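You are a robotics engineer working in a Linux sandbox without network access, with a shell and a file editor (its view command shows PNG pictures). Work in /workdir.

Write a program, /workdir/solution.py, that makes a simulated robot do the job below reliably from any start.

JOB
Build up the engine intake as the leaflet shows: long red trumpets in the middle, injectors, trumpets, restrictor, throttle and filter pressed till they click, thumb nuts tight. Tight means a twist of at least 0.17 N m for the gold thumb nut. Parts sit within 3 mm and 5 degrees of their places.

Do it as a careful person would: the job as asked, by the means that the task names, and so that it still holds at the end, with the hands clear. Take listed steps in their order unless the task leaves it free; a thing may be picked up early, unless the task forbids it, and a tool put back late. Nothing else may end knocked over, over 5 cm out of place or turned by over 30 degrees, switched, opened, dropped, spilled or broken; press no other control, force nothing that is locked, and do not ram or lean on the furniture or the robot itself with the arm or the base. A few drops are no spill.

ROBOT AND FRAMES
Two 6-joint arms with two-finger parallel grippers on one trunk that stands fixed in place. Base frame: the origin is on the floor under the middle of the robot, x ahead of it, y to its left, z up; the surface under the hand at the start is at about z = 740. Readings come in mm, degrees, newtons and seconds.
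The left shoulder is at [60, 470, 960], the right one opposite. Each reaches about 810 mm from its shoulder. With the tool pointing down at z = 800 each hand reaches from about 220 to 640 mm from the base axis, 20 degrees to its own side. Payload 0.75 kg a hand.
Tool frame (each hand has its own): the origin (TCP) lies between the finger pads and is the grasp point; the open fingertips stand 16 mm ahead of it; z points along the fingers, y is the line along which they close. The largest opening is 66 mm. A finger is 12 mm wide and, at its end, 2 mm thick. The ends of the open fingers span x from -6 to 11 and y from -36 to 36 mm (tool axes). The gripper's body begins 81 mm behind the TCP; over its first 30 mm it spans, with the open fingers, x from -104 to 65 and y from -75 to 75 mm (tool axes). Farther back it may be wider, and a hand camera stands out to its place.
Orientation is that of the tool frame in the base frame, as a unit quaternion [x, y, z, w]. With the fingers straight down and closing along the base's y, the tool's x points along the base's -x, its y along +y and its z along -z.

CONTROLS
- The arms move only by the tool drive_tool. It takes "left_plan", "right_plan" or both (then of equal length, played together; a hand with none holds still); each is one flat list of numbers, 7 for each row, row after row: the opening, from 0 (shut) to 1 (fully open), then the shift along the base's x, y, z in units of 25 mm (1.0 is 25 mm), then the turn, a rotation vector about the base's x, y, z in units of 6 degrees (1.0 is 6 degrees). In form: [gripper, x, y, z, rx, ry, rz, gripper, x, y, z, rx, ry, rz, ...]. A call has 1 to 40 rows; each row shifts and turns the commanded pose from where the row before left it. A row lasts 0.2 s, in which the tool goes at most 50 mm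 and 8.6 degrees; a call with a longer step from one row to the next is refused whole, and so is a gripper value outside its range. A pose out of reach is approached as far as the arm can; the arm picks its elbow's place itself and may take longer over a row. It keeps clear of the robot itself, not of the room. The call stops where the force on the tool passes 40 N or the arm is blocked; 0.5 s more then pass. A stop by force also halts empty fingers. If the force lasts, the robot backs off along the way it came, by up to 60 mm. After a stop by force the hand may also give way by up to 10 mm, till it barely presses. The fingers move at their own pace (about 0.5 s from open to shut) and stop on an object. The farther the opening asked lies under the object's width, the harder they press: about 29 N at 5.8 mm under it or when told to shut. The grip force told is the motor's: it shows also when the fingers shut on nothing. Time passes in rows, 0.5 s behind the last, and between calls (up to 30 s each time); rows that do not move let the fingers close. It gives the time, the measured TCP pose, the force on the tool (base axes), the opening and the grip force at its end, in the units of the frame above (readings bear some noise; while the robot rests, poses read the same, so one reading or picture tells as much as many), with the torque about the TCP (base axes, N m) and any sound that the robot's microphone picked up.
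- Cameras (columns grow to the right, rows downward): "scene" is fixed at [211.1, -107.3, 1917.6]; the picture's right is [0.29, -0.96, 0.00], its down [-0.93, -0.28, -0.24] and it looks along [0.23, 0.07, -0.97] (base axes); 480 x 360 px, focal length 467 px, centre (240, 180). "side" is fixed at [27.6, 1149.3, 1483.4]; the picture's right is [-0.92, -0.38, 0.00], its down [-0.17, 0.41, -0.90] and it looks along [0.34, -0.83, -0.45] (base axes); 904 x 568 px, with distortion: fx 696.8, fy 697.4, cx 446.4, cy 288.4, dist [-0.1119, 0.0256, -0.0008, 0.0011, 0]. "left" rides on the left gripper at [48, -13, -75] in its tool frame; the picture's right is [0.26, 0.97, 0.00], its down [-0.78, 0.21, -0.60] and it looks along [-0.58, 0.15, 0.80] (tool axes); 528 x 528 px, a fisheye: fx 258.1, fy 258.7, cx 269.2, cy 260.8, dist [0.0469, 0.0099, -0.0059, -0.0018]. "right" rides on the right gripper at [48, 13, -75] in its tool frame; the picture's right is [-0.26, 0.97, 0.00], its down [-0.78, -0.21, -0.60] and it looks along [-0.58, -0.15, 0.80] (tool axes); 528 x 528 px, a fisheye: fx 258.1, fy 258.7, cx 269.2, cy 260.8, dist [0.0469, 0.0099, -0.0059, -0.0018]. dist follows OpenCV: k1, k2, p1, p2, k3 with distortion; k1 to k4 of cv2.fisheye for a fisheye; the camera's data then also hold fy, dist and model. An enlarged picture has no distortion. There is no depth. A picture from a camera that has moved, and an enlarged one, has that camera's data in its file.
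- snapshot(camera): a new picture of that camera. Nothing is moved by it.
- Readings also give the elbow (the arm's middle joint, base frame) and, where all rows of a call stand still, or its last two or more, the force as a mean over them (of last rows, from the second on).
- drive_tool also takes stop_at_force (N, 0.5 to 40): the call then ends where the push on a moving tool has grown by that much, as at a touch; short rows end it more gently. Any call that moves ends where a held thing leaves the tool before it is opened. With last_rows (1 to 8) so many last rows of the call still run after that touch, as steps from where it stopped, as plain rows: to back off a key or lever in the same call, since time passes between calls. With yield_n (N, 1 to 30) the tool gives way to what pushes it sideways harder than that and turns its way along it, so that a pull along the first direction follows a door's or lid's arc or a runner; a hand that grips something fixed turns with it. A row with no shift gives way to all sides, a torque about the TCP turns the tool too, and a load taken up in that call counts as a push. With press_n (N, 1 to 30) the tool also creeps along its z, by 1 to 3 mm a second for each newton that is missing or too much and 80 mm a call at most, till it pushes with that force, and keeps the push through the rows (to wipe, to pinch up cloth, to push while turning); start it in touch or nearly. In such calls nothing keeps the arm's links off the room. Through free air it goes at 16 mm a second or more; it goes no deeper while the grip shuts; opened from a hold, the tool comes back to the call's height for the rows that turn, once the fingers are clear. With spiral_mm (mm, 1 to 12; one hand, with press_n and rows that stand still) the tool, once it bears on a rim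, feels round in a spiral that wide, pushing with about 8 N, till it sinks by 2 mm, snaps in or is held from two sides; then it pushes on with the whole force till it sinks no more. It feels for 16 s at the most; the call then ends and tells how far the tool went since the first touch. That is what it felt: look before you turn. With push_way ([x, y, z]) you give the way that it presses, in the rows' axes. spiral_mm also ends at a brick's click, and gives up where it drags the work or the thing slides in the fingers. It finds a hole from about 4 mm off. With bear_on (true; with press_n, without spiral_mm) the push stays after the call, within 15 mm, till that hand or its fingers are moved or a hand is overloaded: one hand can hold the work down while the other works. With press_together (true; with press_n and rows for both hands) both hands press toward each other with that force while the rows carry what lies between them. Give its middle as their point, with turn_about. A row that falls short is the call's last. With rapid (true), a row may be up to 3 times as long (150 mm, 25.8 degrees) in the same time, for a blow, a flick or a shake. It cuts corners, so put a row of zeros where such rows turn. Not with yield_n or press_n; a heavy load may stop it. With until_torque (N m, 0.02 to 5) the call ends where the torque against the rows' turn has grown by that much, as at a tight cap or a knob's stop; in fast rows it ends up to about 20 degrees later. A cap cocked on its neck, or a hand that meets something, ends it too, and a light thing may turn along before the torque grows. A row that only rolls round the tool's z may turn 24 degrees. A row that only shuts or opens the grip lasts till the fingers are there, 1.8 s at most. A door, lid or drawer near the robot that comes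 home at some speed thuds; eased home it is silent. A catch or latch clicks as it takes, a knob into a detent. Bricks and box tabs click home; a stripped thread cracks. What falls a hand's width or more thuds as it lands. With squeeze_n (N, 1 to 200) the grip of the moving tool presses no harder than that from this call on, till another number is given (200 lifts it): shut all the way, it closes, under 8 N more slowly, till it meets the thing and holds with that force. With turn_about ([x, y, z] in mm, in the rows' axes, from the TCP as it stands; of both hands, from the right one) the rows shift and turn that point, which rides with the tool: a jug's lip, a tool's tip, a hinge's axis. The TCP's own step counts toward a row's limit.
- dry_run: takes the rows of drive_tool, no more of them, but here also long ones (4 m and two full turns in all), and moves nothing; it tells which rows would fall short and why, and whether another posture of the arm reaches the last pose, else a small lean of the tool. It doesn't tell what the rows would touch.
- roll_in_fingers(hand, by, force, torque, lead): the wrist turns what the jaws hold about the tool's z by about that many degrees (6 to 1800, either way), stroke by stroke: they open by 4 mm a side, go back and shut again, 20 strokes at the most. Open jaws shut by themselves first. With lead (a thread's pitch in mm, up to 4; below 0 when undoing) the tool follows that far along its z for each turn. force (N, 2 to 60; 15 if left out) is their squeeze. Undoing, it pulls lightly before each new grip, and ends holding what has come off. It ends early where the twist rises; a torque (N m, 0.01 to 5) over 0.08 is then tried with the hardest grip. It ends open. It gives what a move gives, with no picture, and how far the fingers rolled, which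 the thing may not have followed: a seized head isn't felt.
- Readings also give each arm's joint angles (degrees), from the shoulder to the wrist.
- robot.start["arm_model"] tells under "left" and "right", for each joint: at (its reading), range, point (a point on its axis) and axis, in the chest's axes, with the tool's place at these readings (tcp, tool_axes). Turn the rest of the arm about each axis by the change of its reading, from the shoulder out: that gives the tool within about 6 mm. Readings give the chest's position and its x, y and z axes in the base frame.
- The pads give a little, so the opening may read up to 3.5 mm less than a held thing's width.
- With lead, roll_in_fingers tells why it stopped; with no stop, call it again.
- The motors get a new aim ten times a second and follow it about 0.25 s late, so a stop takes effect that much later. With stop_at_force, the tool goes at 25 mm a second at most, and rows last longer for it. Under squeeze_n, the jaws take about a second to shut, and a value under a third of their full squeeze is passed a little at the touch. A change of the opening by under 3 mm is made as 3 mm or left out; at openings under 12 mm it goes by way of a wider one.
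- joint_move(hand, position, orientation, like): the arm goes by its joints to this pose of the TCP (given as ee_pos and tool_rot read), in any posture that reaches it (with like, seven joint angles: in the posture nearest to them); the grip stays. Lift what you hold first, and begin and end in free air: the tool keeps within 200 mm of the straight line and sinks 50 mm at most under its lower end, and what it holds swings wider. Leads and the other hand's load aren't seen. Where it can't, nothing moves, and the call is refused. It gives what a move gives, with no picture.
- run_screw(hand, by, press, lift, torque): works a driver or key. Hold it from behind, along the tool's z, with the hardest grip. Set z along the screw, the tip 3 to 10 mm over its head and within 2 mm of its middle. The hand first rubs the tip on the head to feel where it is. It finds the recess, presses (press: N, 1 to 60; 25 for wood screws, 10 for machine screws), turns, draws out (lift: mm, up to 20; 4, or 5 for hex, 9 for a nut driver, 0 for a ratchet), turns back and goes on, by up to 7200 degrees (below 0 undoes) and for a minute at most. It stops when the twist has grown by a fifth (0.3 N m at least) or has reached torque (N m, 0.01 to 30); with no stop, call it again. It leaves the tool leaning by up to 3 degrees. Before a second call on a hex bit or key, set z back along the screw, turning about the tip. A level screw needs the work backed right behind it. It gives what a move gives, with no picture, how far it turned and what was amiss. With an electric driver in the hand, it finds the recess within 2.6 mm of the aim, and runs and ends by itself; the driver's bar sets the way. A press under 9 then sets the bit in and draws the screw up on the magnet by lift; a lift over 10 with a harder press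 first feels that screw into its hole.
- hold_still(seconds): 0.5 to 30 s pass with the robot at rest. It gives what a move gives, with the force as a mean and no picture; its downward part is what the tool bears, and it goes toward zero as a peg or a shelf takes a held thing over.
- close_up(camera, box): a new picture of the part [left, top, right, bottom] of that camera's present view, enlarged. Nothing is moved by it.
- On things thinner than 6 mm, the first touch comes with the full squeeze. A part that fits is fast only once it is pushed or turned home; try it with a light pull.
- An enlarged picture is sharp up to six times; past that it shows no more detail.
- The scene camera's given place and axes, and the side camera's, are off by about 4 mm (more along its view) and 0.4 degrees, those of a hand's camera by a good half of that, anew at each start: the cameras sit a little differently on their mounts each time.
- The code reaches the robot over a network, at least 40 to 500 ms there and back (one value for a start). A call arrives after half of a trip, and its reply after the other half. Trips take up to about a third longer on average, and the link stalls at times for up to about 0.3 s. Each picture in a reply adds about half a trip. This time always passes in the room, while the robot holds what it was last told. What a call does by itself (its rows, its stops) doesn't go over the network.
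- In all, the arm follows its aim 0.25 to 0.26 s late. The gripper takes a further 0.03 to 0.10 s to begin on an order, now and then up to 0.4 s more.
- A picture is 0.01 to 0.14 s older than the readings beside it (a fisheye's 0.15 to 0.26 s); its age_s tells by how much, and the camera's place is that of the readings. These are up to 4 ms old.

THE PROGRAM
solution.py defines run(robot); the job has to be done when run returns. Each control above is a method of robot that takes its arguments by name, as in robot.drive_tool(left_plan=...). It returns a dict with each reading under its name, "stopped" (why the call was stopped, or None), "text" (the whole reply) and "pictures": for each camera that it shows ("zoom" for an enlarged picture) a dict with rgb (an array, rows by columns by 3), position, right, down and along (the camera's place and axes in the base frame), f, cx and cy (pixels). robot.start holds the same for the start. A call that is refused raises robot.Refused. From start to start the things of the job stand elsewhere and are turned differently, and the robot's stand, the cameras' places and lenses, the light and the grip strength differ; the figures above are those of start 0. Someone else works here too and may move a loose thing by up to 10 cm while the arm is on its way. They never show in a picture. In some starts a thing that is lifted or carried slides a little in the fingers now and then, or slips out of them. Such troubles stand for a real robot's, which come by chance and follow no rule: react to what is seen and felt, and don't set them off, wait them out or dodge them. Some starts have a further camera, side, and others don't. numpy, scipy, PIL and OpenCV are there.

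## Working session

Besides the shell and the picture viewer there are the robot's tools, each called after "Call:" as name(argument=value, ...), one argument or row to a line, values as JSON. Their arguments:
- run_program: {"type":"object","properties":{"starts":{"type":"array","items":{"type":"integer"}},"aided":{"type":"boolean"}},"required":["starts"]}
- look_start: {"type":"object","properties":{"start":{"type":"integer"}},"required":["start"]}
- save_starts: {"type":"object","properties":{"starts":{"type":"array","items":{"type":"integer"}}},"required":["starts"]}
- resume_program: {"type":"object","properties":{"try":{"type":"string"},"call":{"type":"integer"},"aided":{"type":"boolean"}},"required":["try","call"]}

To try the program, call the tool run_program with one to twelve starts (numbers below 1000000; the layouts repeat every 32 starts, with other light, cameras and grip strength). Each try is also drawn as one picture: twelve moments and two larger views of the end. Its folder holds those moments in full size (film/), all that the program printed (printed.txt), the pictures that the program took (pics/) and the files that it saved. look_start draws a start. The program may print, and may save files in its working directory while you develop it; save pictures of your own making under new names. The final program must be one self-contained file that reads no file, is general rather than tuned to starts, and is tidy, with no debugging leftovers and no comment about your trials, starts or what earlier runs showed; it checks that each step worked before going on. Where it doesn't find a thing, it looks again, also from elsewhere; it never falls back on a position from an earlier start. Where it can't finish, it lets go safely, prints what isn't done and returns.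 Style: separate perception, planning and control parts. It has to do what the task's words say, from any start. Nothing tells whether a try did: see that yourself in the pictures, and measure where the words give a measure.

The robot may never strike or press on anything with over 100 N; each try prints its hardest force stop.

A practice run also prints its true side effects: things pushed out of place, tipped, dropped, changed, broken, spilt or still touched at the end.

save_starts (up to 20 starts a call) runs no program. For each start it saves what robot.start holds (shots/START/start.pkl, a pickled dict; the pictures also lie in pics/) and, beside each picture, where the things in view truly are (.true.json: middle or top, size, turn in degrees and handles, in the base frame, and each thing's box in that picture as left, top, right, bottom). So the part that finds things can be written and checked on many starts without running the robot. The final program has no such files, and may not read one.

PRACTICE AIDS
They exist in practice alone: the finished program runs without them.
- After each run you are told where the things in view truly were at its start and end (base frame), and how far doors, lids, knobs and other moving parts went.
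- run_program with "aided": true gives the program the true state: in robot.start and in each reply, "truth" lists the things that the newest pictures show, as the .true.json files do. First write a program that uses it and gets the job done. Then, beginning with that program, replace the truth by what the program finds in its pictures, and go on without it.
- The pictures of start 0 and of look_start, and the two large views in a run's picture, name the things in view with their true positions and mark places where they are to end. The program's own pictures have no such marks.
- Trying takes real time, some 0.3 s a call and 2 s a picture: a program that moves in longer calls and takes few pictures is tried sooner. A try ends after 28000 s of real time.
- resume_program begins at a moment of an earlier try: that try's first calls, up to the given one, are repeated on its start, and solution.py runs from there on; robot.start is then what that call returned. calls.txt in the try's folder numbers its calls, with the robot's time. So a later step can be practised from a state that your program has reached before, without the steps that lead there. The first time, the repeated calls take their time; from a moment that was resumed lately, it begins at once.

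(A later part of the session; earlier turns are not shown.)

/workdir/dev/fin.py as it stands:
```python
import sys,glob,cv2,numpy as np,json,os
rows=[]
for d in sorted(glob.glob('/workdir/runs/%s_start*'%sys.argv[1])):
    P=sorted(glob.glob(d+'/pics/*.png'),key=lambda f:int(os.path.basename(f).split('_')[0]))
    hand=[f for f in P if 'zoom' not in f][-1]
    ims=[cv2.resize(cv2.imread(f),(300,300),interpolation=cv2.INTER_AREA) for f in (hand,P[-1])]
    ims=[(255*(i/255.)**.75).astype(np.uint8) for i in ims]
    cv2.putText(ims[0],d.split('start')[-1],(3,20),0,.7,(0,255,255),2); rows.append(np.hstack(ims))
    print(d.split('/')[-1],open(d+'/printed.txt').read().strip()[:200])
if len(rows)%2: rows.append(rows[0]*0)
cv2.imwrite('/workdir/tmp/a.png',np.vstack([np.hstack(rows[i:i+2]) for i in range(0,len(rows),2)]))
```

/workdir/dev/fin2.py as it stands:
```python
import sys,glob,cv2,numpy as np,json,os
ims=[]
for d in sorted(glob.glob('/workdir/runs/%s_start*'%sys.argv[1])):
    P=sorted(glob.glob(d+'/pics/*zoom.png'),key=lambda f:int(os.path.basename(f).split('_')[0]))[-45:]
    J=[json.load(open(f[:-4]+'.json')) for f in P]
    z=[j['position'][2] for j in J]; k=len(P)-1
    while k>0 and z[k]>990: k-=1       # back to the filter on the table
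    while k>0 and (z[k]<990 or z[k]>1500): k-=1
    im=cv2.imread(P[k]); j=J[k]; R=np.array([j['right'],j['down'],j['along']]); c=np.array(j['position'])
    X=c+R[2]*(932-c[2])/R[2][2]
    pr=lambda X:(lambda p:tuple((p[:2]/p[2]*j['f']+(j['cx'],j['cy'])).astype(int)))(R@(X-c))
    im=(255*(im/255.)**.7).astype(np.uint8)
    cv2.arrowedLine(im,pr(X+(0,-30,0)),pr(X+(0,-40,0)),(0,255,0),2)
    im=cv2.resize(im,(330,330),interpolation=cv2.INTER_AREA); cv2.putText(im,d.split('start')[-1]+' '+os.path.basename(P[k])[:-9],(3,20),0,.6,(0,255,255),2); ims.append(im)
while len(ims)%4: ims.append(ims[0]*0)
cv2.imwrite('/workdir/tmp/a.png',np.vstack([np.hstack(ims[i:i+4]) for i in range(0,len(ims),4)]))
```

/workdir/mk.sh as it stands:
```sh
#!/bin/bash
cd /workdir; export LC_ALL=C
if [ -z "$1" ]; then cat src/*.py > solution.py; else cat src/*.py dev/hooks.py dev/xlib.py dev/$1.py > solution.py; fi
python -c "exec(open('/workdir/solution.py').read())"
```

```bash
cd /workdir; cat src/g_arm.py src/cc_robot.py; cat dev/hooks.py dev/x30.py dev/res.sh
```

```text
# ======================================================================================
# Control: one arm
# ======================================================================================
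ROW_SHIFT, ROW_TURN = 42.0, 7.5 * DEG
FAST_TURN = 1.5 * DEG   # a joint that ends a move with a longer row may coast on
PIXELS_PER_MM = 4.5
DITHER = np.array([0, 0, 0, 0, 0, 1.5]) * DEG
STIFFNESS = np.array([68, 265, 240, 58, 100, 18]) * 1000.0   # N mm per radian


class Calibration:
    """Where an arm's tool and camera truly are at a reading. The numbers are the offsets of the six
    joints, the shift of the shoulder and the twist of the camera on its mount."""

    SIGMA = np.r_[np.full(6, 2.5 * DEG), 8.0, 8.0, 3.0, spread(2.5, 0.3)]
    NOISE = spread(0.35, 0.1)

    def __init__(self, shoulder, mount):
        self.shoulder, self.mount = shoulder, mount
        self.numbers, self.sightings = np.zeros(15), []

    def tool(self, q, numbers=None):
        numbers = self.numbers if numbers is None else numbers
        return shifted(tool_pose(q + numbers[:6]), self.shoulder + numbers[6:9])

    def camera(self, q, numbers=None):
        numbers = self.numbers if numbers is None else numbers
        return self.tool(q, numbers) @ self.mount @ nudge(numbers[9:])

    def joints(self, T):
        return joint_angles(shifted(T, -self.shoulder - self.numbers[6:9])) - self.numbers[:6]

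    def learn(self, q, fit, true_pose):
        """Takes in a fit, made about the tool at the reading q, of a thing whose pose is known."""
        pivot = self.tool(q)
        covariance = np.linalg.inv(fit.info + np.diag(spread(30, 15) ** -2)) + np.diag(self.NOISE ** 2)
        seen = inv(self.camera(q)) @ fit.T @ inv(true_pose) @ pivot
        self.sightings = self.sightings[-39:] + [(q, inv(pivot), seen, np.linalg.inv(np.linalg.cholesky(covariance)))]
        misses = lambda n: np.array([w @ twist_of(back @ self.camera(at, n) @ T) for at, back, T, w in self.sightings])
        for _ in range(2):
            now = misses(self.numbers)
            trust = (1 + (now ** 2).mean(1, keepdims=True) / 6) ** -0.5
            changes = [(misses(self.numbers + 1e-3 * s) - now) * trust * 1e3 for s in np.diag(self.SIGMA)]
            J = np.reshape(changes, (15, -1)).T
            self.numbers = self.numbers - self.SIGMA * np.linalg.solve(
                J.T @ J + np.eye(15), J.T @ (now * trust).ravel() + self.numbers / self.SIGMA)


def jacobian(q, spot=PINCH):
    """How a spot of the tool moves and the tool turns with each joint."""
    T = tool_pose(q)
    moved = [tool_pose(q + 1e-6 * e) for e in np.eye(6)]
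    turn = lambda D: np.array([D[2, 1], D[0, 2], D[1, 0]])
    return np.array([np.r_[apply(M, spot) - apply(T, spot), turn(M[:3, :3] @ T[:3, :3].T)] for M in moved]).T * 1e6


def give(q, down):
    """How far the joints give under a force (N) that presses the pinch down."""
    return -down * jacobian(q)[2] / STIFFNESS


def friction(q, weight):
    """How far the command must lie from the joint angles q for them to stay there with a weight (N) in
    the hand: the middle and the half width of the band in which friction holds them."""
    load, sag = 6.3 * np.sin(q[1] + ELBOW_OFFSET) + 2.4 * np.sin(q[1] + q[2]) + 1.4, give(q, weight)
    middle = -np.array([0, 0.155 * load, 0.37, 0, 0, 0]) * DEG - sag
    return middle, np.array([0.17, 0.1 * load, 0.35, 0.03, 0.03, 0.03]) * DEG + 0.55 * np.abs(sag)


class Arm:
    """Moves one arm along true poses, making up for its offsets and for the friction and the give of
    its joints. `sense` tells for each joint where in its band of friction it is (-1 to 1). In free air
    the command follows from that and from where the arm has got to; while the hand touches something
    it is kept in `command`."""

    def __init__(self, robot, name):
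        self.robot, self.name = robot, name
        self.take(robot.start)
        self.shoulder = np.add(robot.start["chest position"], robot.start["arm_model"][name]["point"][1]).round()
        self.mount = inv(self.read_pose) @ View.of(robot.start["pictures"][name]).T
        self.calibration = Calibration(self.shoulder, self.mount)
        self.sense, self.borne, self.command = np.zeros(6), 0.0, None
        self.aim_opening = FULL_OPENING
        self.load, self.grip, self.in_tool = None, None, None
        self.clicks, self.tried = 0, []

    def take(self, reply):
        read = lambda key: np.array(reply[f"{self.name}_{key}"], float)
        self.read_pose = pose(Rotation.from_quat(read("tool_rot")).as_matrix(), read("ee_pos"))
        self.opening, self.stopped = float(read("opening")), reply.get("stopped") or ""

    @property
    def q(self):
        return joint_angles(shifted(self.read_pose, -self.shoulder))

    @property
    def tool(self):
        return self.calibration.tool(self.q)

    def holds(self, grip):
        return abs(self.opening - grip.width + 1) < 0.22 * grip.width + 1

    def play(self, rows, **options):
        """Drives the rows; tells whether they all ran."""
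        for first in range(0, len(rows), 40):
            plan = [float(number) for row in rows[first:first + 40] for number in row]
            reply = self.robot.drive_tool(**{f"{self.name}_plan": plan}, **options)
            self.take(reply)
            self.clicks += "snap" in str(reply.get("heard"))
            if self.stopped:
                self.command = self.q if "now the measured one" in self.stopped else None
                break
        if self.load and not self.holds(self.grip):
            raise Mishap(f"the {self.load.kind.name} has left the fingers")
        return not self.stopped

    def still(self, count=1):
        return [[self.aim_opening / FULL_OPENING, 0, 0, 0, 0, 0, 0]] * count

    def holding_command(self, q):
        middle, band = friction(q, self.borne)
        return q + middle + band * self.sense

    def present_command(self):
        return self.holding_command(self.q) if self.command is None else self.command

    def send(self, start, commands, touching=False, rest=0, **options):
        """Takes the command through these joint angles, one to a row. The wrist follows small turns only
        along with larger ones, so the hand rolls a little to and fro in rows that hardly turn it."""
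        path, rows = [start], []
        for k, q in enumerate(commands):
            turning = np.abs(q - path[-1]).max() > 3 * DEG
            path.append(q if turning else q + DITHER / 2 * (-1) ** (len(commands) - k))
        poses = [tool_pose(q) for q in [*path, commands[-1] + DITHER, commands[-1]]]
        for A, B in zip(poses, poses[1:]):
            shift, turn = B[:3, 3] - A[:3, 3], rotvec(B[:3, :3] @ A[:3, :3].T)
            parts = int(max(length(shift) / 49.5, length(turn) / (8.5 * DEG))) + 1
            rows += [[self.aim_opening / FULL_OPENING, *shift / (25 * parts), *turn / (6 * DEG * parts)]] * parts
        self.command = commands[-1] if touching else None
        return self.play(rows + self.still(rest), **options)

    def go(self, joints, down=0.0, **options):
        """Takes the arm through these joint angles, bearing down with a force (N) on what it touches."""
        start, commands, way = self.present_command(), [], [self.q, *joints]
        self.borne = self.grip.weight if self.load else 0.0
        for last, q in zip(way, joints):
            self.sense = np.clip(self.sense + (q - last) / (0.03 * DEG), -1, 1)
            commands.append(self.holding_command(q) + give(q, down))
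        ran = self.send(start, commands, **options)
        if self.command is None:
            band = friction(self.q, self.borne)[1]
            slid = (np.ptp(way, axis=0) > 1.5 * band) & (np.abs(way[-1] - way[-2]) < FAST_TURN)
            self.sense = np.where(slid, self.sense, np.clip(self.sense + (way[-1] - self.q) / band, -1, 1))
        return ran

    def follow(self, poses, opening=None, **options):
        """Goes through poses, one to a row."""
        self.aim_opening = self.aim_opening if opening is None else opening
        return self.go([self.calibration.joints(T) for T in poses], **options)

    def slide(self, goal, step=ROW_SHIFT, **options):
        """Goes straight to a pose."""
        return self.follow(between(self.tool, goal, step), **options)

    def rise(self, height):
        return self.slide(shifted(self.tool, height * UP), 12)

    def swing(self, point, lean, heading, **options):
        """Turns the tool about the upright through a point that it pinches."""
        start = heading + wrap(heading_of(self.tool) - heading)
        headings = np.linspace(start, heading, int(abs(heading - start) / (8 * DEG)) + 2)[1:]
        return self.follow([hand_pose(point, h, lean) for h in headings], **options)

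    def offset(self, goal):
        """Where the foot of the load is, seen from its goal."""
        return (self.tool @ self.in_tool)[:3, 3] - goal[:3, 3]

    def push(self, force, touch=None, rows=3):
        """Bears down with a force (N) on what the hand touches, or met at the joint angles `touch`; with no
        force, the arm relaxes."""
        q, start = self.q if touch is None else touch, self.present_command()
        self.sense, self.borne = np.clip(give(q, force) / (0.5 * DEG), -1, 1), 0.0
        goal = self.holding_command(q) + give(q, force)
        return self.send(start, [start + (goal - start) * k / rows for k in range(1, rows + 1)], touching=True, rest=1)

    def shoulder_turn(self, q, drop):
        """The turn of the shoulder alone that lowers the pinch by `drop`."""
        return np.eye(6)[1] * -drop / jacobian(q + self.calibration.numbers[:6])[2, 1]

    def above(self, T, height):
        """The pose from which a dip by `height` leads to T."""
        q = self.calibration.joints(T)
        return self.calibration.tool(q - self.shoulder_turn(q, height))

    def dip(self, drop, **options):
        """Lowers the hand by the shoulder alone, which keeps the friction of the other joints out of its way."""
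        turn, rows = self.shoulder_turn(self.q, drop), int(abs(drop) / 3) + 1
        return self.go([self.q + turn * k / rows for k in range(1, rows + 1)], **options)

    def gap_to(self, goal, across, along, spot, turn):
        """The gap between the tool and a goal, and how the joints close it. Its units are `along` for a spot of
        the tool on the way of a dip, `across` beside that way, and `turn` for the tool's turn."""
        J, tool = jacobian(self.q + self.calibration.numbers[:6], spot), self.tool
        scale = np.diag(1 / np.r_[across, across, along, np.full(3, turn)])
        scale[:2, 2] = -J[:2, 1] / J[2, 1] / across
        return scale @ J, scale @ np.r_[apply(goal, spot) - apply(tool, spot), rotvec(goal[:3, :3] @ tool[:3, :3].T)]

    def settle(self, goal, across, along, spot=PINCH, turn=1.3 * DEG, tries=7):
        """Corrects the pose till the gap to a goal is within its units; a small gap is partly chance."""
        for _ in range(tries):
            J, gap = self.gap_to(goal, across, along, spot, turn)
            size = max(length(gap[:2]), abs(gap[2]), length(gap[3:]) / 1.5)
            if size < 1:
                return True
            self.go([self.q + self.correction(J, gap) * np.interp(size, (1, 4), (0.7, 1))])
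        return False

    def creep(self, goal, spot):
        """Goes slowly to a pose close by, in touch with something."""
        step = self.correction(*self.gap_to(goal, 0.6, 1.0, spot, 1.5 * DEG))
        rows = int(length(goal[:3, 3] - self.tool[:3, 3]) / 3) + 1
        return self.go([self.q + step * k / rows for k in range(1, rows + 1)], touching=True)

    def correction(self, J, gap):
        """The cheapest change of the joints that closes a gap. Each of the big joints brings in an error when it
        moves, above all when it turns back, so it is left alone if its part matters little."""
        options = []
        for big in itertools.product((0, 1), repeat=3):
            free = np.r_[big, 1, 1, 1]
            step = np.linalg.solve((J * free).T @ (J * free) + np.eye(6) / (6 * DEG) ** 2, (J * free).T @ gap)
            errors = free * np.array([0.04, 0.06, 0.06, 0, 0, 0]) * DEG * np.where(step * self.sense < 0, 2, 1)
            options.append((((J @ step - gap) ** 2).sum() + ((J * errors) ** 2).sum(), step))
        return min(options, key=lambda option: option[0])[1]

    def set_jaws(self, opening, squeeze=200):
        self.aim_opening = opening
        self.play(self.still(), squeeze_n=squeeze)

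    def look(self, around=None, radius=np.inf):
        """A picture from the hand, enlarged to a ball about a point if that is small, and the reading it belongs to."""
        whole = View.of(self.robot.start["pictures"][self.name])
        whole.T = self.calibration.camera(self.q)
        distance = 1.0 if around is None else length(around - whole.T[:3, 3])
        half = max(whole.focal[0] * radius / distance, 44)
        if half > 170:
            view = View.of(self.robot.snapshot(camera=self.name)["pictures"][self.name])
        else:
            middle = np.clip(whole.project(around), half, whole.size - half)
            box = [float(v) for v in np.r_[middle - half, middle + half]]
            view = View.of(self.robot.close_up(camera=self.name, box=box)["pictures"]["zoom"])
            view = view.shrunk(min(1.0, PIXELS_PER_MM * distance / view.focal[0]))
        q = joint_angles(shifted(view.T @ inv(self.mount), -self.shoulder))
        view.T = self.calibration.camera(q)
        return view, q


# ======================================================================================
# The robot's build
# ======================================================================================
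UPPER_ARM, ELBOW_OFFSET, FOREARM, WRIST_TO_TCP = 305.94, 11.31 * DEG, 300.0, 199.7
FULL_OPENING = 66.0
PINCH = np.array([2.0, 0.0, 10.0])   # the point between the fingertips that holds a thing
TIP = np.array([7.5, 0.0, 15.5])     # the point between the fingertips that presses on a thing


def tool_pose(q):
    """The tool's pose, seen from the shoulder, at the six joint angles."""
    waist = rot_z(q[0])
    forearm = waist @ rot_y(q[1] + q[2])
    R = forearm @ rot_z(q[3]) @ rot_y(q[4]) @ rot_z(q[5])
    upper_arm = waist @ rot_y(q[1] + ELBOW_OFFSET)
    return pose(R, upper_arm[:, 2] * UPPER_ARM + forearm[:, 2] * FOREARM + R[:, 2] * WRIST_TO_TCP)


def joint_angles(T):
    """The joint angles for a tool pose, or a row of them, seen from the shoulder; for one too far, a straight arm."""
    x, y, z = (T[..., :3, 3] - T[..., :3, 2] * WRIST_TO_TCP).T
    cosine = (x * x + y * y + z * z - UPPER_ARM ** 2 - FOREARM ** 2) / (2 * UPPER_ARM * FOREARM)
    bend = np.arccos(np.clip(cosine, -1, 1))
    waist = np.arctan2(y, x)
    pitch = np.arctan2(np.hypot(x, y), z) - np.arctan2(FOREARM * np.sin(bend), UPPER_ARM + FOREARM * np.cos(bend))
    M = Rotation.from_euler("ZY", np.stack([waist, pitch + bend], -1)).inv().as_matrix() @ T[..., :3, :3]
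    return np.stack([waist, pitch - ELBOW_OFFSET, bend + ELBOW_OFFSET, np.arctan2(M[..., 1, 2], M[..., 0, 2]),
                     np.arccos(np.clip(M[..., 2, 2], -1, 1)), np.arctan2(M[..., 2, 1], -M[..., 2, 0])], -1)


def hand_turn(heading, roll, lean):
    """The orientation of a tool whose fingers lean from straight down toward a heading, and whose jaws
    are rolled out of level; for arrays of angles, an array of orientations."""
    angles = np.stack(np.broadcast_arrays(heading, roll, np.pi - lean), -1)
    return Rotation.from_euler("ZXY", angles.reshape(-1, 3)).as_matrix().reshape(*angles.shape, 3)


def hand_pose(point, heading, lean):
    """The pose of a tool with level jaws that pinches at a point."""
    R = hand_turn(heading, 0, lean)
    return pose(R, point - R @ PINCH)


def heading_of(T):
    return np.arctan2(-T[..., 0, 1], T[..., 1, 1])


def roll_of(T):
    return np.arcsin(np.clip(T[..., 2, 1], -1, 1))


def lean_of(T):
    return np.arctan2(-T[..., 2, 0], -T[..., 2, 2])


def lined_up(in_tool):
    """The pose of a thing in the tool frame once the jaws have squared its axis to themselves."""
    hinge = np.cross((0, 1, 0), in_tool[:3, 2])
    R = rot_of(hinge / length(hinge) * np.arcsin(in_tool[1, 2]))
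    return pose(R, PINCH - R @ PINCH) @ in_tool


def finger_section(back):
    """A finger's extent in x, and in y from its pad, `back` mm behind its tip."""
    return (np.interp(back, (0, 68, 88), (-3.5, -29, -21)), np.interp(back, (0, 68, 88), (7.5, 27, 21)),
            0.1 * back, min(2 + 0.5 * back, 28))


def fingers(T, opening):
    """The two fingers of a tool at T as a body."""
    corners = np.array([(x, y + opening / 2, 16.0 - back) for back in (0, 52, 68, 88)
                        for x in finger_section(back)[:2] for y in finger_section(back)[2:]])
    return Body([Hull(corners), Hull(corners * (1, -1, 1))], T)


def hand_balls(opening, camera):
    """Balls (x, y, z, radius) in the tool frame that cover the hand."""
    balls = []
    for back in (1, 3, 5.5, 8.5, 12, 16, 21, 27, 34, 42, 52, 64, 78):
        x0, x1, y0, y1 = finger_section(back)
        r = (y1 - y0) / 2
        for x in np.linspace(x0 + 0.8 * r, x1 - 0.8 * r, 5):
            balls += [(x, side * (opening / 2 + y0 + r), 16 - back, r) for side in (-1, 1)]
    balls += [(x, y, -87, 16) for x in (-8, 8) for y in np.linspace(-64, 64, 11)]
    balls += [(x, 0, z, 30) for x, z in ((-12, -115), (-5, -145), (0, -175), (0, -205))]
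    balls += [(x, y, z, 17) for x, z in ((-50, -122), (-72, -120), (-95, -110), (-98, -122)) for y in (-9, 9)]
    return np.array(balls + [(*(camera + (4.6, 0, -6.4)), 14), (32, camera[1], -85, 8)])

# ---------------- development hooks (never part of the final program)
import pickle, time, os, sys, traceback
np.set_printoptions(precision=2, suppress=True, linewidth=200)
class Spy:
    def __init__(s, robot, first=0):
        s._r=robot; s.start=robot.start; s.Refused=robot.Refused; s.n=first; s.clock=0; s.log=[]; s.out=open('log.txt','w'); s.fits=0; s.t0=time.time()
    def __getattr__(s, name):
        f=getattr(s._r,name)
        def call(**kw):
            s.n+=1
            r=f(**kw); s.clock=r.get('clock',s.clock)
            s.log.append((s.n,name,kw,{k:v for k,v in r.items() if k!='pictures'}))
            extra=[l.replace('tool went since the first touch','went') for l in r['text'].split('\n') if not l.startswith(('left','right','clock','chest','stopped','stops so'))] if name not in('snapshot','close_up') else []
            if r.get('stopped') or extra: say('  !',name if name!='drive_tool' else '',{k:v for k,v in kw.items() if 'plan' not in k and k!='push_way'},(r.get('stopped') or '').replace('the commanded pose is now the measured one','CMD=MEAS').replace('it sank and bears again, or is held from two sides','SANK').replace('stopped in ',''),extra)
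            return r
        return call
SPY=None
def say(*a):
    print('%4d %6.1f'%(SPY.n,SPY.clock),*a,file=SPY.out,flush=True)
def picture(view,fitter=None,fit=None,s=1):
    im=cv2.resize(view.rgb,None,fx=s,fy=s,interpolation=cv2.INTER_CUBIC)
    if fitter is not None and len(getattr(fitter,'points',()))>0:
        uv,n,_=fitter.image(fit.twist); gap,st=fitter.offsets(uv,n,0.8)
        for p,g,w in zip(uv,gap,st):
            cv2.circle(im,tuple(np.round(((p+0.5)*s-0.5)*16).astype(int)),12,(0,255,0) if abs(g)<0.8 and w>0.4 else (255,0,255),-1,cv2.LINE_AA,4)
    return im
_run=EdgeFitter.run
def _spy_run(self,*a,**k):
    t=time.time(); f=_run(self,*a,**k)
    if self.view.T[2,3]<1500:
        name=next((k.name for k in ALL_KINDS if k.solids is self.solids or k.solids[0] is getattr(self.solids[0],'solid',self.solids[0])),'mix').replace(' ','_')
        SPY.fits+=1; os.makedirs('fits',exist_ok=True); tag='fits/%04d_%03d_%s'%(SPY.n,SPY.fits,name)
        cv2.imwrite(tag+'.jpg',picture(self.view,self,f)[...,::-1])
        dump_fit(tag,self,f,name)
        say('  fit',name,'sup %.2f n %d'%(f.support,len(getattr(self,'points',()))),f.twist/spread(1,1),'%.1fs'%(time.time()-t))
    return f
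def dump_fit(tag,F,f,name):
    v=F.view
    pickle.dump(dict(rgb=cv2.imencode('.png',v.rgb)[1],T=v.T,focal=v.focal,centre=v.centre,fisheye=v.fisheye,name=name,guess=F.guess,sigma=F.sigma,pivot=F.pivot,fit=f.T,step=F.step,
        hiders=[(h.kind.name,h.T) if hasattr(h,'kind') else ([s.corners for s in h.solids if hasattr(s,'corners')],h.T) for h in F.hiders]),open(tag+'.pkl','wb'))
EdgeFitter.run=_spy_run
ALL_KINDS=[v for v in list(globals().values()) if isinstance(v,Kind)]
def plain(o):
    if isinstance(o,Kind): return ('KIND',o.name)
    return None
class _P(pickle.Pickler):
    def persistent_id(s,o):
        if isinstance(o,Kind): return 'K:'+o.name
        if isinstance(o,Spy): return 'robot'
        if isinstance(o,type) and globals().get(o.__name__) is o and o.__module__==Kind.__module__: return 'C:'+o.__name__
        for k in ALL_KINDS:
            if o is k.solids: return 'S:'+k.name
class _U(pickle.Unpickler):
    def persistent_load(s,p):
        if p=='robot': return SPY
        if p[0]=='C': return globals()[p[2:]]
        k=next(k for k in ALL_KINDS if k.name==p[2:]); return k if p[0]=='K' else k.solids
def checkpoint(job,name):
    SPY.hold_still(seconds=0.5)
    _P(open('cp_%s.pkl'%name,'wb')).dump((SPY.n,job,FIRST)); say('CHECKPOINT',name)
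def restore(path):
    global FIRST
    n,job,FIRST=_U(open(path,'rb')).load(); SPY.n=n; r=SPY.start; SPY.start=FIRST
    for a in job.arms: a.take(r)
    return job
def run(robot):
    global SPY,FIRST
    SPY=Spy(robot); FIRST=robot.start
    try: main(SPY)
    except Exception: say(traceback.format_exc()); print(traceback.format_exc()[-900:])
    finally: pickle.dump(SPY.log,open('calls.pkl','wb')); print('real %.0fs'%(time.time()-SPY.t0))
def keep(view,name):
    os.makedirs('keep',exist_ok=True); cv2.imwrite('keep/%04d_%s.png'%(SPY.n,name),view.rgb[...,::-1])
    pickle.dump((view.T,view.focal,view.centre,view.fisheye),open('keep/%04d_%s.pkl'%(SPY.n,name),'wb'))
def side_zoom(X,half,name):
    p=SPY.start['pictures'].get('side')
    if p is None: return
    v=View.of(p); P=apply(inv(v.T),X); x=P[:2]/P[2]; r2=x@x; uv=x*(1+p['dist'][0]*r2+p['dist'][1]*r2*r2)*v.focal+v.centre; h=half*v.focal[0]/P[2]
    keep(View.of(SPY.close_up(camera='side',box=[float(a) for a in (uv[0]-h,uv[1]-h*.63,uv[0]+h,uv[1]+h*.63)])['pictures']['zoom']),name)

_take=Arm.take
def _take2(self,reply):
    _take(self,reply); self.force,self.moment=(np.array(reply[f"{self.name}_{k}"],float) for k in ("force","moment")); self.reply=reply
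Arm.take=_take2
def main(robot):
    global FIRST,JOB
    now=robot.start; FIRST=pickle.load(open('/workdir/shots/163/start.pkl','rb')); robot.start=FIRST
    job=JOB=Job(robot)
    for a in job.arms: a.take(now)
    job.prepare(); b=job.bench; seats=LEAFLET_STEPS[0][1]
    b.things=[t for t in b.things if t.kind is not INJECTOR]
    for s in (seats[0],seats[2],seats[3]):
        t=Thing(INJECTOR,b.jig.T@s.T); t.seat=s; t.clicked=True; b.things.append(t)
    checkpoint(job,'cal')
    job.persist(job.install,seats[1]); checkpoint(job,'injectors'); job.empty_hands()
#!/bin/bash
# res.sh run_start cpname first last -> builds a resume script
cd /workdir
printf "def main(robot):\n    steps(restore('/workdir/runs/$1/cp_$2.pkl'),$3,$4)\n" > dev/xr.py; ./mk.sh xr && grep "CHECKPOINT $2" runs/$1/log.txt
```

```bash
cd /workdir; ./mk.sh; python -c "import ast;ast.parse(open('solution.py').read())"; grep -c "hooks\|pickle" solution.py; rm -rf src_v10; cp -r src src_v10; md5sum solution.py
```

```text
0
fb220d5bdf972f2aa82264bb826904d6  solution.py
```

Call:
run_program(
  starts=[24,25,26,27,28,29,30,31],
)

```text
start 24: the program ran to its end; ended at 2751 s after 1633 calls; force stops 0; side effects: none; picture: runs/043_start24/film.png
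truly, at the start (base frame, mm): rail pillar middle [527.0, 198.0, 763.0], turned -85.0 degrees; rail pillar middle [639.0, 216.0, 763.0], turned -63.0 degrees; fuel rail middle [331.0, -45.0, 749.0], turned -90.0 degrees; plenum cover middle [451.0, 343.0, 778.0], turned -10.0 degrees; fuel injector middle [382.0, 93.0, 773.0], turned -89.0 degrees; fuel injector middle [383.0, 38.0, 773.0], turned -89.0 degrees; fuel injector middle [384.0, -17.0, 773.0], turned -89.0 degrees; fuel injector middle [386.0, -72.0, 773.0], turned -89.0 degrees; gold thumb nut middle [317.0, 158.0, 746.0], turned -116.0 degrees; gold thumb nut middle [391.0, 192.0, 746.0], turned -105.0 degrees; short intake trumpet middle [414.0, -159.0, 758.0], turned -101.0 degrees; long intake trumpet middle [338.0, -285.0, 765.0], turned -67.0 degrees; long intake trumpet middle [497.0, -206.0, 765.0], turned -75.0 degrees; short intake trumpet middle [409.0, -373.0, 758.0], turned -89.0 degrees; gold thumb nut middle [486.0, 183.0, 746.0], turned -84.0 degrees; gold thumb nut middle [430.0, 245.0, 746.0], turned -95.0 degrees
truly, at the end (base frame, mm): rail pillar middle [478.0, 84.0, 777.0], turned -127.0 degrees; rail pillar middle [477.0, -56.0, 777.0], turned -92.0 degrees; fuel rail middle [477.0, 14.0, 809.0], turned -90.0 degrees; plenum cover middle [554.0, 14.0, 834.0], turned -90.0 degrees; fuel injector middle [473.0, 120.0, 782.0], turned -89.0 degrees; fuel injector middle [473.0, 50.0, 782.0], turned -90.0 degrees; fuel injector middle [473.0, -20.0, 782.0], turned -90.0 degrees; fuel injector middle [473.0, -90.0, 782.0], turned -90.0 degrees; gold thumb nut middle [555.0, -55.0, 864.0], turned 163.0 degrees; gold thumb nut middle [477.0, 85.0, 824.0], turned 169.0 degrees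; short intake trumpet middle [555.0, 120.0, 806.0], turned -112.0 degrees; long intake trumpet middle [555.0, -20.0, 813.0], turned -90.0 degrees; long intake trumpet middle [555.0, 50.0, 813.0], turned -18.0 degrees; short intake trumpet middle [555.0, -90.0, 806.0], turned -119.0 degrees; gold thumb nut middle [477.0, -55.0, 824.0], turned -86.0 degrees; gold thumb nut middle [555.0, 85.0, 864.0], turned 176.0 degrees

start 25: the program ran to its end; ended at 3141 s after 2057 calls; force stops 0; side effects: none; picture: runs/043_start25/film.png
truly, at the start (base frame, mm): rail pillar middle [504.0, 184.0, 763.0], turned -77.0 degrees; rail pillar middle [556.0, 179.0, 763.0], turned -126.0 degrees; fuel rail middle [344.0, -48.0, 749.0], turned -88.0 degrees; plenum cover middle [633.0, 362.0, 778.0], turned -17.0 degrees; fuel injector middle [428.0, 138.0, 773.0], turned -95.0 degrees; fuel injector middle [423.0, 84.0, 773.0], turned -95.0 degrees; fuel injector middle [419.0, 29.0, 773.0], turned -95.0 degrees; fuel injector middle [414.0, -26.0, 773.0], turned -95.0 degrees; gold thumb nut middle [367.0, 134.0, 746.0], turned -102.0 degrees; gold thumb nut middle [353.0, 190.0, 746.0], turned -123.0 degrees; short intake trumpet middle [414.0, -150.0, 758.0], turned -58.0 degrees; long intake trumpet middle [421.0, -327.0, 765.0], turned -119.0 degrees; long intake trumpet middle [563.0, -159.0, 765.0], turned -71.0 degrees; short intake trumpet middle [602.0, -386.0, 758.0], turned -121.0 degrees; gold thumb nut middle [612.0, 225.0, 746.0], turned -88.0 degrees; gold thumb nut middle [458.0, 251.0, 746.0], turned -95.0 degrees
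truly, at the end (base frame, mm): rail pillar middle [527.0, 85.0, 777.0], turned -128.0 degrees; rail pillar middle [527.0, -55.0, 777.0], turned -138.0 degrees; fuel rail middle [527.0, 15.0, 809.0], turned -90.0 degrees; plenum cover middle [605.0, 15.0, 834.0], turned -91.0 degrees; fuel injector middle [523.0, 50.0, 782.0], turned -89.0 degrees; fuel injector middle [523.0, 120.0, 782.0], turned -90.0 degrees; fuel injector middle [523.0, -20.0, 782.0], turned -90.0 degrees; fuel injector middle [523.0, -90.0, 782.0], turned -90.0 degrees; gold thumb nut middle [527.0, -55.0, 824.0], turned -100.0 degrees; gold thumb nut middle [605.0, 85.0, 864.0], turned -179.0 degrees; short intake trumpet middle [605.0, 120.0, 806.0], turned -58.0 degrees; long intake trumpet middle [605.0, -20.0, 813.0], turned -48.0 degrees; long intake trumpet middle [605.0, 50.0, 813.0], turned -116.0 degrees; short intake trumpet middle [605.0, -90.0, 806.0], turned -62.0 degrees; gold thumb nut middle [527.0, 85.0, 824.0], turned -148.0 degrees; gold thumb nut middle [605.0, -55.0, 864.0], turned -143.0 degrees

start 26: the program ran to its end; ended at 3956 s after 2244 calls; force stops 0; side effects: none; picture: runs/043_start26/film.png
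truly, at the start (base frame, mm): rail pillar middle [582.0, 174.0, 763.0], turned -120.0 degrees; rail pillar middle [626.0, 189.0, 763.0], turned -103.0 degrees; fuel rail middle [373.0, 29.0, 749.0], turned -84.0 degrees; plenum cover middle [648.0, 381.0, 778.0], turned -12.0 degrees; fuel injector middle [451.0, 116.0, 773.0], turned -87.0 degrees; fuel injector middle [455.0, 61.0, 773.0], turned -87.0 degrees; fuel injector middle [458.0, 6.0, 773.0], turned -87.0 degrees; fuel injector middle [461.0, -49.0, 773.0], turned -87.0 degrees; gold thumb nut middle [379.0, 242.0, 746.0], turned -82.0 degrees; gold thumb nut middle [436.0, 175.0, 746.0], turned -85.0 degrees; short intake trumpet middle [470.0, -210.0, 758.0], turned -90.0 degrees; long intake trumpet middle [392.0, -185.0, 765.0], turned -62.0 degrees; long intake trumpet middle [545.0, -208.0, 765.0], turned -73.0 degrees; short intake trumpet middle [476.0, -355.0, 758.0], turned -82.0 degrees; gold thumb nut middle [479.0, 182.0, 746.0], turned -68.0 degrees; gold thumb nut middle [608.0, 268.0, 746.0], turned -69.0 degrees
truly, at the end (base frame, mm): rail pillar middle [527.0, 84.0, 777.0], turned -93.0 degrees; rail pillar middle [527.0, -55.0, 777.0], turned -87.0 degrees; fuel rail middle [527.0, 15.0, 809.0], turned -90.0 degrees; plenum cover middle [604.0, 15.0, 834.0], turned -90.0 degrees; fuel injector middle [523.0, 120.0, 782.0], turned -89.0 degrees; fuel injector middle [523.0, -20.0, 782.0], turned -91.0 degrees; fuel injector middle [523.0, 50.0, 782.0], turned -90.0 degrees; fuel injector middle [523.0, -90.0, 782.0], turned -90.0 degrees; gold thumb nut middle [605.0, 85.0, 864.0], turned -160.0 degrees; gold thumb nut middle [527.0, -55.0, 824.0], turned -150.0 degrees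; short intake trumpet middle [605.0, 120.0, 806.0], turned -19.0 degrees; long intake trumpet middle [605.0, -20.0, 813.0], turned -24.0 degrees; gold thumb nut middle [605.0, -55.0, 864.0], turned -99.0 degrees; gold thumb nut middle [527.0, 85.0, 824.0], turned -124.0 degrees; air restrictor middle [604.0, 15.0, 893.0], turned -64.0 degrees; throttle body middle [604.0, 14.0, 933.0], turned -91.0 degrees

start 27: the program ran to its end; ended at 2611 s after 1565 calls; force stops 0; side effects: none; picture: runs/043_start27/film.png
truly, at the start (base frame, mm): rail pillar middle [417.0, 199.0, 763.0], turned -86.0 degrees; rail pillar middle [535.0, 241.0, 763.0], turned -80.0 degrees; fuel rail middle [276.0, -43.0, 749.0], turned -87.0 degrees; plenum cover middle [417.0, 357.0, 778.0], turned 16.0 degrees; fuel injector middle [334.0, 87.0, 773.0], turned -86.0 degrees; fuel injector middle [338.0, 32.0, 773.0], turned -86.0 degrees; fuel injector middle [341.0, -23.0, 773.0], turned -86.0 degrees; fuel injector middle [345.0, -78.0, 773.0], turned -86.0 degrees; gold thumb nut middle [280.0, 138.0, 746.0], turned -69.0 degrees; gold thumb nut middle [235.0, 202.0, 746.0], turned -69.0 degrees; short intake trumpet middle [343.0, -230.0, 758.0], turned -89.0 degrees; long intake trumpet middle [371.0, -314.0, 765.0], turned -124.0 degrees; long intake trumpet middle [444.0, -219.0, 765.0], turned -76.0 degrees; short intake trumpet middle [378.0, -416.0, 758.0], turned -100.0 degrees; gold thumb nut middle [356.0, 241.0, 746.0], turned -67.0 degrees; gold thumb nut middle [352.0, 152.0, 746.0], turned -55.0 degrees
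truly, at the end (base frame, mm): rail pillar middle [427.0, 85.0, 777.0], turned -105.0 degrees; rail pillar middle [427.0, -55.0, 777.0], turned -91.0 degrees; fuel rail middle [427.0, 16.0, 809.0], turned -90.0 degrees; plenum cover middle [504.0, 16.0, 834.0], turned -90.0 degrees; fuel injector middle [423.0, 120.0, 782.0], turned -91.0 degrees; fuel injector middle [423.0, -20.0, 782.0], turned -91.0 degrees; fuel injector middle [423.0, 50.0, 782.0], turned -90.0 degrees; fuel injector middle [423.0, -90.0, 782.0], turned -91.0 degrees; gold thumb nut middle [427.0, 85.0, 824.0], turned -77.0 degrees; gold thumb nut middle [505.0, 85.0, 864.0], turned 3.0 degrees; short intake trumpet middle [505.0, 120.0, 806.0], turned -35.0 degrees; long intake trumpet middle [505.0, -20.0, 813.0], turned -55.0 degrees; long intake trumpet middle [505.0, 50.0, 813.0], turned -19.0 degrees; short intake trumpet middle [505.0, -90.0, 806.0], turned -20.0 degrees; gold thumb nut middle [505.0, -55.0, 864.0], turned -65.0 degrees; gold thumb nut middle [427.0, -55.0, 824.0], turned -61.0 degrees

start 28: the program ran to its end; ended at 2935 s after 1645 calls; force stops 0; side effects: none; picture: runs/043_start28/film.png
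truly, at the start (base frame, mm): rail pillar middle [549.0, 174.0, 763.0], turned -68.0 degrees; rail pillar middle [592.0, 120.0, 763.0], turned -105.0 degrees; fuel rail middle [261.0, 13.0, 749.0], turned -86.0 degrees; plenum cover middle [441.0, 372.0, 778.0], turned -6.0 degrees; fuel injector middle [331.0, 34.0, 773.0], turned -84.0 degrees; fuel injector middle [337.0, -21.0, 773.0], turned -84.0 degrees; fuel injector middle [343.0, -75.0, 773.0], turned -84.0 degrees; fuel injector middle [349.0, -130.0, 773.0], turned -84.0 degrees; gold thumb nut middle [394.0, 176.0, 746.0], turned -90.0 degrees; gold thumb nut middle [456.0, 185.0, 746.0], turned -116.0 degrees; short intake trumpet middle [361.0, -242.0, 758.0], turned -93.0 degrees; long intake trumpet middle [280.0, -284.0, 765.0], turned -102.0 degrees; long intake trumpet middle [448.0, -190.0, 765.0], turned -128.0 degrees; short intake trumpet middle [414.0, -415.0, 758.0], turned -114.0 degrees; gold thumb nut middle [308.0, 181.0, 746.0], turned -97.0 degrees; gold thumb nut middle [527.0, 237.0, 746.0], turned -67.0 degrees
truly, at the end (base frame, mm): rail pillar middle [427.0, 85.0, 777.0], turned -58.0 degrees; rail pillar middle [427.0, -55.0, 777.0], turned 179.0 degrees; fuel rail middle [428.0, 15.0, 809.0], turned -90.0 degrees; plenum cover middle [505.0, 14.0, 834.0], turned -90.0 degrees; fuel injector middle [423.0, 120.0, 782.0], turned -91.0 degrees; fuel injector middle [423.0, -20.0, 782.0], turned -92.0 degrees; fuel injector middle [423.0, -90.0, 782.0], turned -89.0 degrees; fuel injector middle [423.0, 50.0, 782.0], turned -89.0 degrees; gold thumb nut middle [505.0, 85.0, 864.0], turned -81.0 degrees; gold thumb nut middle [427.0, 85.0, 824.0], turned -131.0 degrees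; short intake trumpet middle [505.0, 120.0, 806.0], turned -25.0 degrees; long intake trumpet middle [505.0, -20.0, 813.0], turned -150.0 degrees; long intake trumpet middle [505.0, 50.0, 813.0], turned -160.0 degrees; short intake trumpet middle [505.0, -90.0, 806.0], turned -126.0 degrees; gold thumb nut middle [505.0, -55.0, 864.0], turned -90.0 degrees; gold thumb nut middle [427.0, -55.0, 824.0], turned -151.0 degrees

start 29: the program ran to its end; ended at 2968 s after 1605 calls; force stops 0; side effects: none; picture: runs/043_start29/film.png
truly, at the start (base frame, mm): rail pillar middle [516.0, 244.0, 763.0], turned -105.0 degrees; rail pillar middle [605.0, 231.0, 763.0], turned -105.0 degrees; fuel rail middle [257.0, -69.0, 749.0], turned -89.0 degrees; plenum cover middle [455.0, 381.0, 778.0], turned 20.0 degrees; fuel injector middle [331.0, 116.0, 773.0], turned -91.0 degrees; fuel injector middle [330.0, 61.0, 773.0], turned -91.0 degrees; fuel injector middle [329.0, 6.0, 773.0], turned -91.0 degrees; fuel injector middle [328.0, -49.0, 773.0], turned -91.0 degrees; gold thumb nut middle [295.0, 183.0, 746.0], turned -112.0 degrees; gold thumb nut middle [358.0, 248.0, 746.0], turned -105.0 degrees; short intake trumpet middle [339.0, -197.0, 758.0], turned -61.0 degrees; long intake trumpet middle [294.0, -288.0, 765.0], turned -96.0 degrees; long intake trumpet middle [458.0, -212.0, 765.0], turned -78.0 degrees; short intake trumpet middle [325.0, -374.0, 758.0], turned -104.0 degrees; gold thumb nut middle [368.0, 195.0, 746.0], turned -99.0 degrees; gold thumb nut middle [455.0, 220.0, 746.0], turned -112.0 degrees
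truly, at the end (base frame, mm): rail pillar middle [427.0, 85.0, 777.0], turned -144.0 degrees; rail pillar middle [426.0, -55.0, 777.0], turned 177.0 degrees; fuel rail middle [427.0, 14.0, 809.0], turned -90.0 degrees; plenum cover middle [504.0, 14.0, 834.0], turned -90.0 degrees; fuel injector middle [423.0, 120.0, 782.0], turned -91.0 degrees; fuel injector middle [423.0, -20.0, 782.0], turned -89.0 degrees; fuel injector middle [423.0, 50.0, 782.0], turned -89.0 degrees; fuel injector middle [423.0, -90.0, 782.0], turned -90.0 degrees; gold thumb nut middle [505.0, 85.0, 864.0], turned 153.0 degrees; gold thumb nut middle [505.0, -55.0, 864.0], turned -106.0 degrees; short intake trumpet middle [505.0, 120.0, 806.0], turned -69.0 degrees; long intake trumpet middle [505.0, -20.0, 813.0], turned -27.0 degrees; long intake trumpet middle [505.0, 50.0, 813.0], turned -28.0 degrees; short intake trumpet middle [505.0, -90.0, 806.0], turned -145.0 degrees; gold thumb nut middle [427.0, 85.0, 824.0], turned 159.0 degrees; gold thumb nut middle [427.0, -55.0, 824.0], turned -88.0 degrees

start 30: the program ran to its end; ended at 2743 s after 1641 calls; force stops 0; side effects: none; picture: runs/043_start30/film.png
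truly, at the start (base frame, mm): rail pillar middle [424.0, 178.0, 763.0], turned -98.0 degrees; rail pillar middle [649.0, 236.0, 763.0], turned -123.0 degrees; fuel rail middle [315.0, 17.0, 749.0], turned -97.0 degrees; plenum cover middle [426.0, 388.0, 778.0], turned 10.0 degrees; fuel injector middle [381.0, 56.0, 773.0], turned -89.0 degrees; fuel injector middle [382.0, 1.0, 773.0], turned -89.0 degrees; fuel injector middle [384.0, -54.0, 773.0], turned -89.0 degrees; fuel injector middle [385.0, -109.0, 773.0], turned -89.0 degrees; gold thumb nut middle [302.0, 256.0, 746.0], turned -69.0 degrees; gold thumb nut middle [374.0, 129.0, 746.0], turned -82.0 degrees; short intake trumpet middle [399.0, -200.0, 758.0], turned -64.0 degrees; long intake trumpet middle [368.0, -320.0, 765.0], turned -77.0 degrees; long intake trumpet middle [496.0, -159.0, 765.0], turned -100.0 degrees; short intake trumpet middle [591.0, -310.0, 758.0], turned -90.0 degrees; gold thumb nut middle [572.0, 264.0, 746.0], turned -91.0 degrees; gold thumb nut middle [382.0, 212.0, 746.0], turned -61.0 degrees
truly, at the end (base frame, mm): rail pillar middle [477.0, 85.0, 777.0], turned -126.0 degrees; rail pillar middle [477.0, -55.0, 777.0], turned -137.0 degrees; fuel rail middle [477.0, 15.0, 809.0], turned -90.0 degrees; plenum cover middle [554.0, 14.0, 834.0], turned -90.0 degrees; fuel injector middle [473.0, 120.0, 782.0], turned -90.0 degrees; fuel injector middle [473.0, 50.0, 782.0], turned -91.0 degrees; fuel injector middle [473.0, -20.0, 782.0], turned -89.0 degrees; fuel injector middle [473.0, -90.0, 782.0], turned -89.0 degrees; gold thumb nut middle [555.0, 85.0, 864.0], turned -171.0 degrees; gold thumb nut middle [477.0, 85.0, 824.0], turned -142.0 degrees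; short intake trumpet middle [555.0, -90.0, 806.0], turned -4.0 degrees; long intake trumpet middle [555.0, -20.0, 813.0], turned -2.0 degrees; long intake trumpet middle [555.0, 50.0, 813.0], turned -138.0 degrees; short intake trumpet middle [555.0, 120.0, 806.0], turned -51.0 degrees; gold thumb nut middle [477.0, -55.0, 824.0], turned 167.0 degrees; gold thumb nut middle [555.0, -55.0, 864.0], turned -146.0 degrees

start 31: the program ran to its end; ended at 3109 s after 1913 calls; force stops 1, the hardest at 40 N; side effects: none; picture: runs/043_start31/film.png
truly, at the start (base frame, mm): rail pillar middle [659.0, 220.0, 763.0], turned -77.0 degrees; rail pillar middle [561.0, 240.0, 763.0], turned -95.0 degrees; fuel rail middle [304.0, 30.0, 749.0], turned -97.0 degrees; plenum cover middle [520.0, 409.0, 778.0], turned -10.0 degrees; fuel injector middle [371.0, 156.0, 773.0], turned -90.0 degrees; fuel injector middle [371.0, 101.0, 773.0], turned -90.0 degrees; fuel injector middle [371.0, 46.0, 773.0], turned -90.0 degrees; fuel injector middle [372.0, -9.0, 773.0], turned -90.0 degrees; gold thumb nut middle [337.0, 293.0, 746.0], turned -74.0 degrees; gold thumb nut middle [438.0, 237.0, 746.0], turned -65.0 degrees; short intake trumpet middle [402.0, -121.0, 758.0], turned -54.0 degrees; long intake trumpet middle [399.0, -282.0, 765.0], turned -106.0 degrees; long intake trumpet middle [493.0, -178.0, 765.0], turned -80.0 degrees; short intake trumpet middle [586.0, -355.0, 758.0], turned -70.0 degrees; gold thumb nut middle [586.0, 306.0, 746.0], turned -115.0 degrees; gold thumb nut middle [615.0, 231.0, 746.0], turned -104.0 degrees
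truly, at the end (base frame, mm): rail pillar middle [477.0, -6.0, 777.0], turned -135.0 degrees; rail pillar middle [477.0, 134.0, 777.0], turned -118.0 degrees; fuel rail middle [477.0, 64.0, 809.0], turned -90.0 degrees; plenum cover middle [555.0, 65.0, 834.0], turned -90.0 degrees; fuel injector middle [473.0, 170.0, 782.0], turned -91.0 degrees; fuel injector middle [473.0, 30.0, 782.0], turned -89.0 degrees; fuel injector middle [473.0, 100.0, 782.0], turned -90.0 degrees; fuel injector middle [473.0, -40.0, 782.0], turned -91.0 degrees; gold thumb nut middle [555.0, -5.0, 864.0], turned -60.0 degrees; gold thumb nut middle [477.0, 135.0, 824.0], turned -105.0 degrees; short intake trumpet middle [555.0, 170.0, 806.0], turned -54.0 degrees; long intake trumpet middle [555.0, 30.0, 813.0], turned -119.0 degrees; long intake trumpet middle [555.0, 100.0, 813.0], turned -17.0 degrees; short intake trumpet middle [555.0, -40.0, 806.0], turned -79.0 degrees; gold thumb nut middle [477.0, -5.0, 824.0], turned 132.0 degrees; gold thumb nut middle [555.0, 135.0, 864.0], turned -87.0 degrees
```

```bash
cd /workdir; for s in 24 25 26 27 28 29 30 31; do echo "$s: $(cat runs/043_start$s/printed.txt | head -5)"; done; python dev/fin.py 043
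```

```text
24: 
25: 
26: 
27: 
28: 
29: 
30: 
31: 
043_start24 
043_start25 
043_start26 
043_start27 
043_start28 
043_start29 
043_start30 
043_start31 
```

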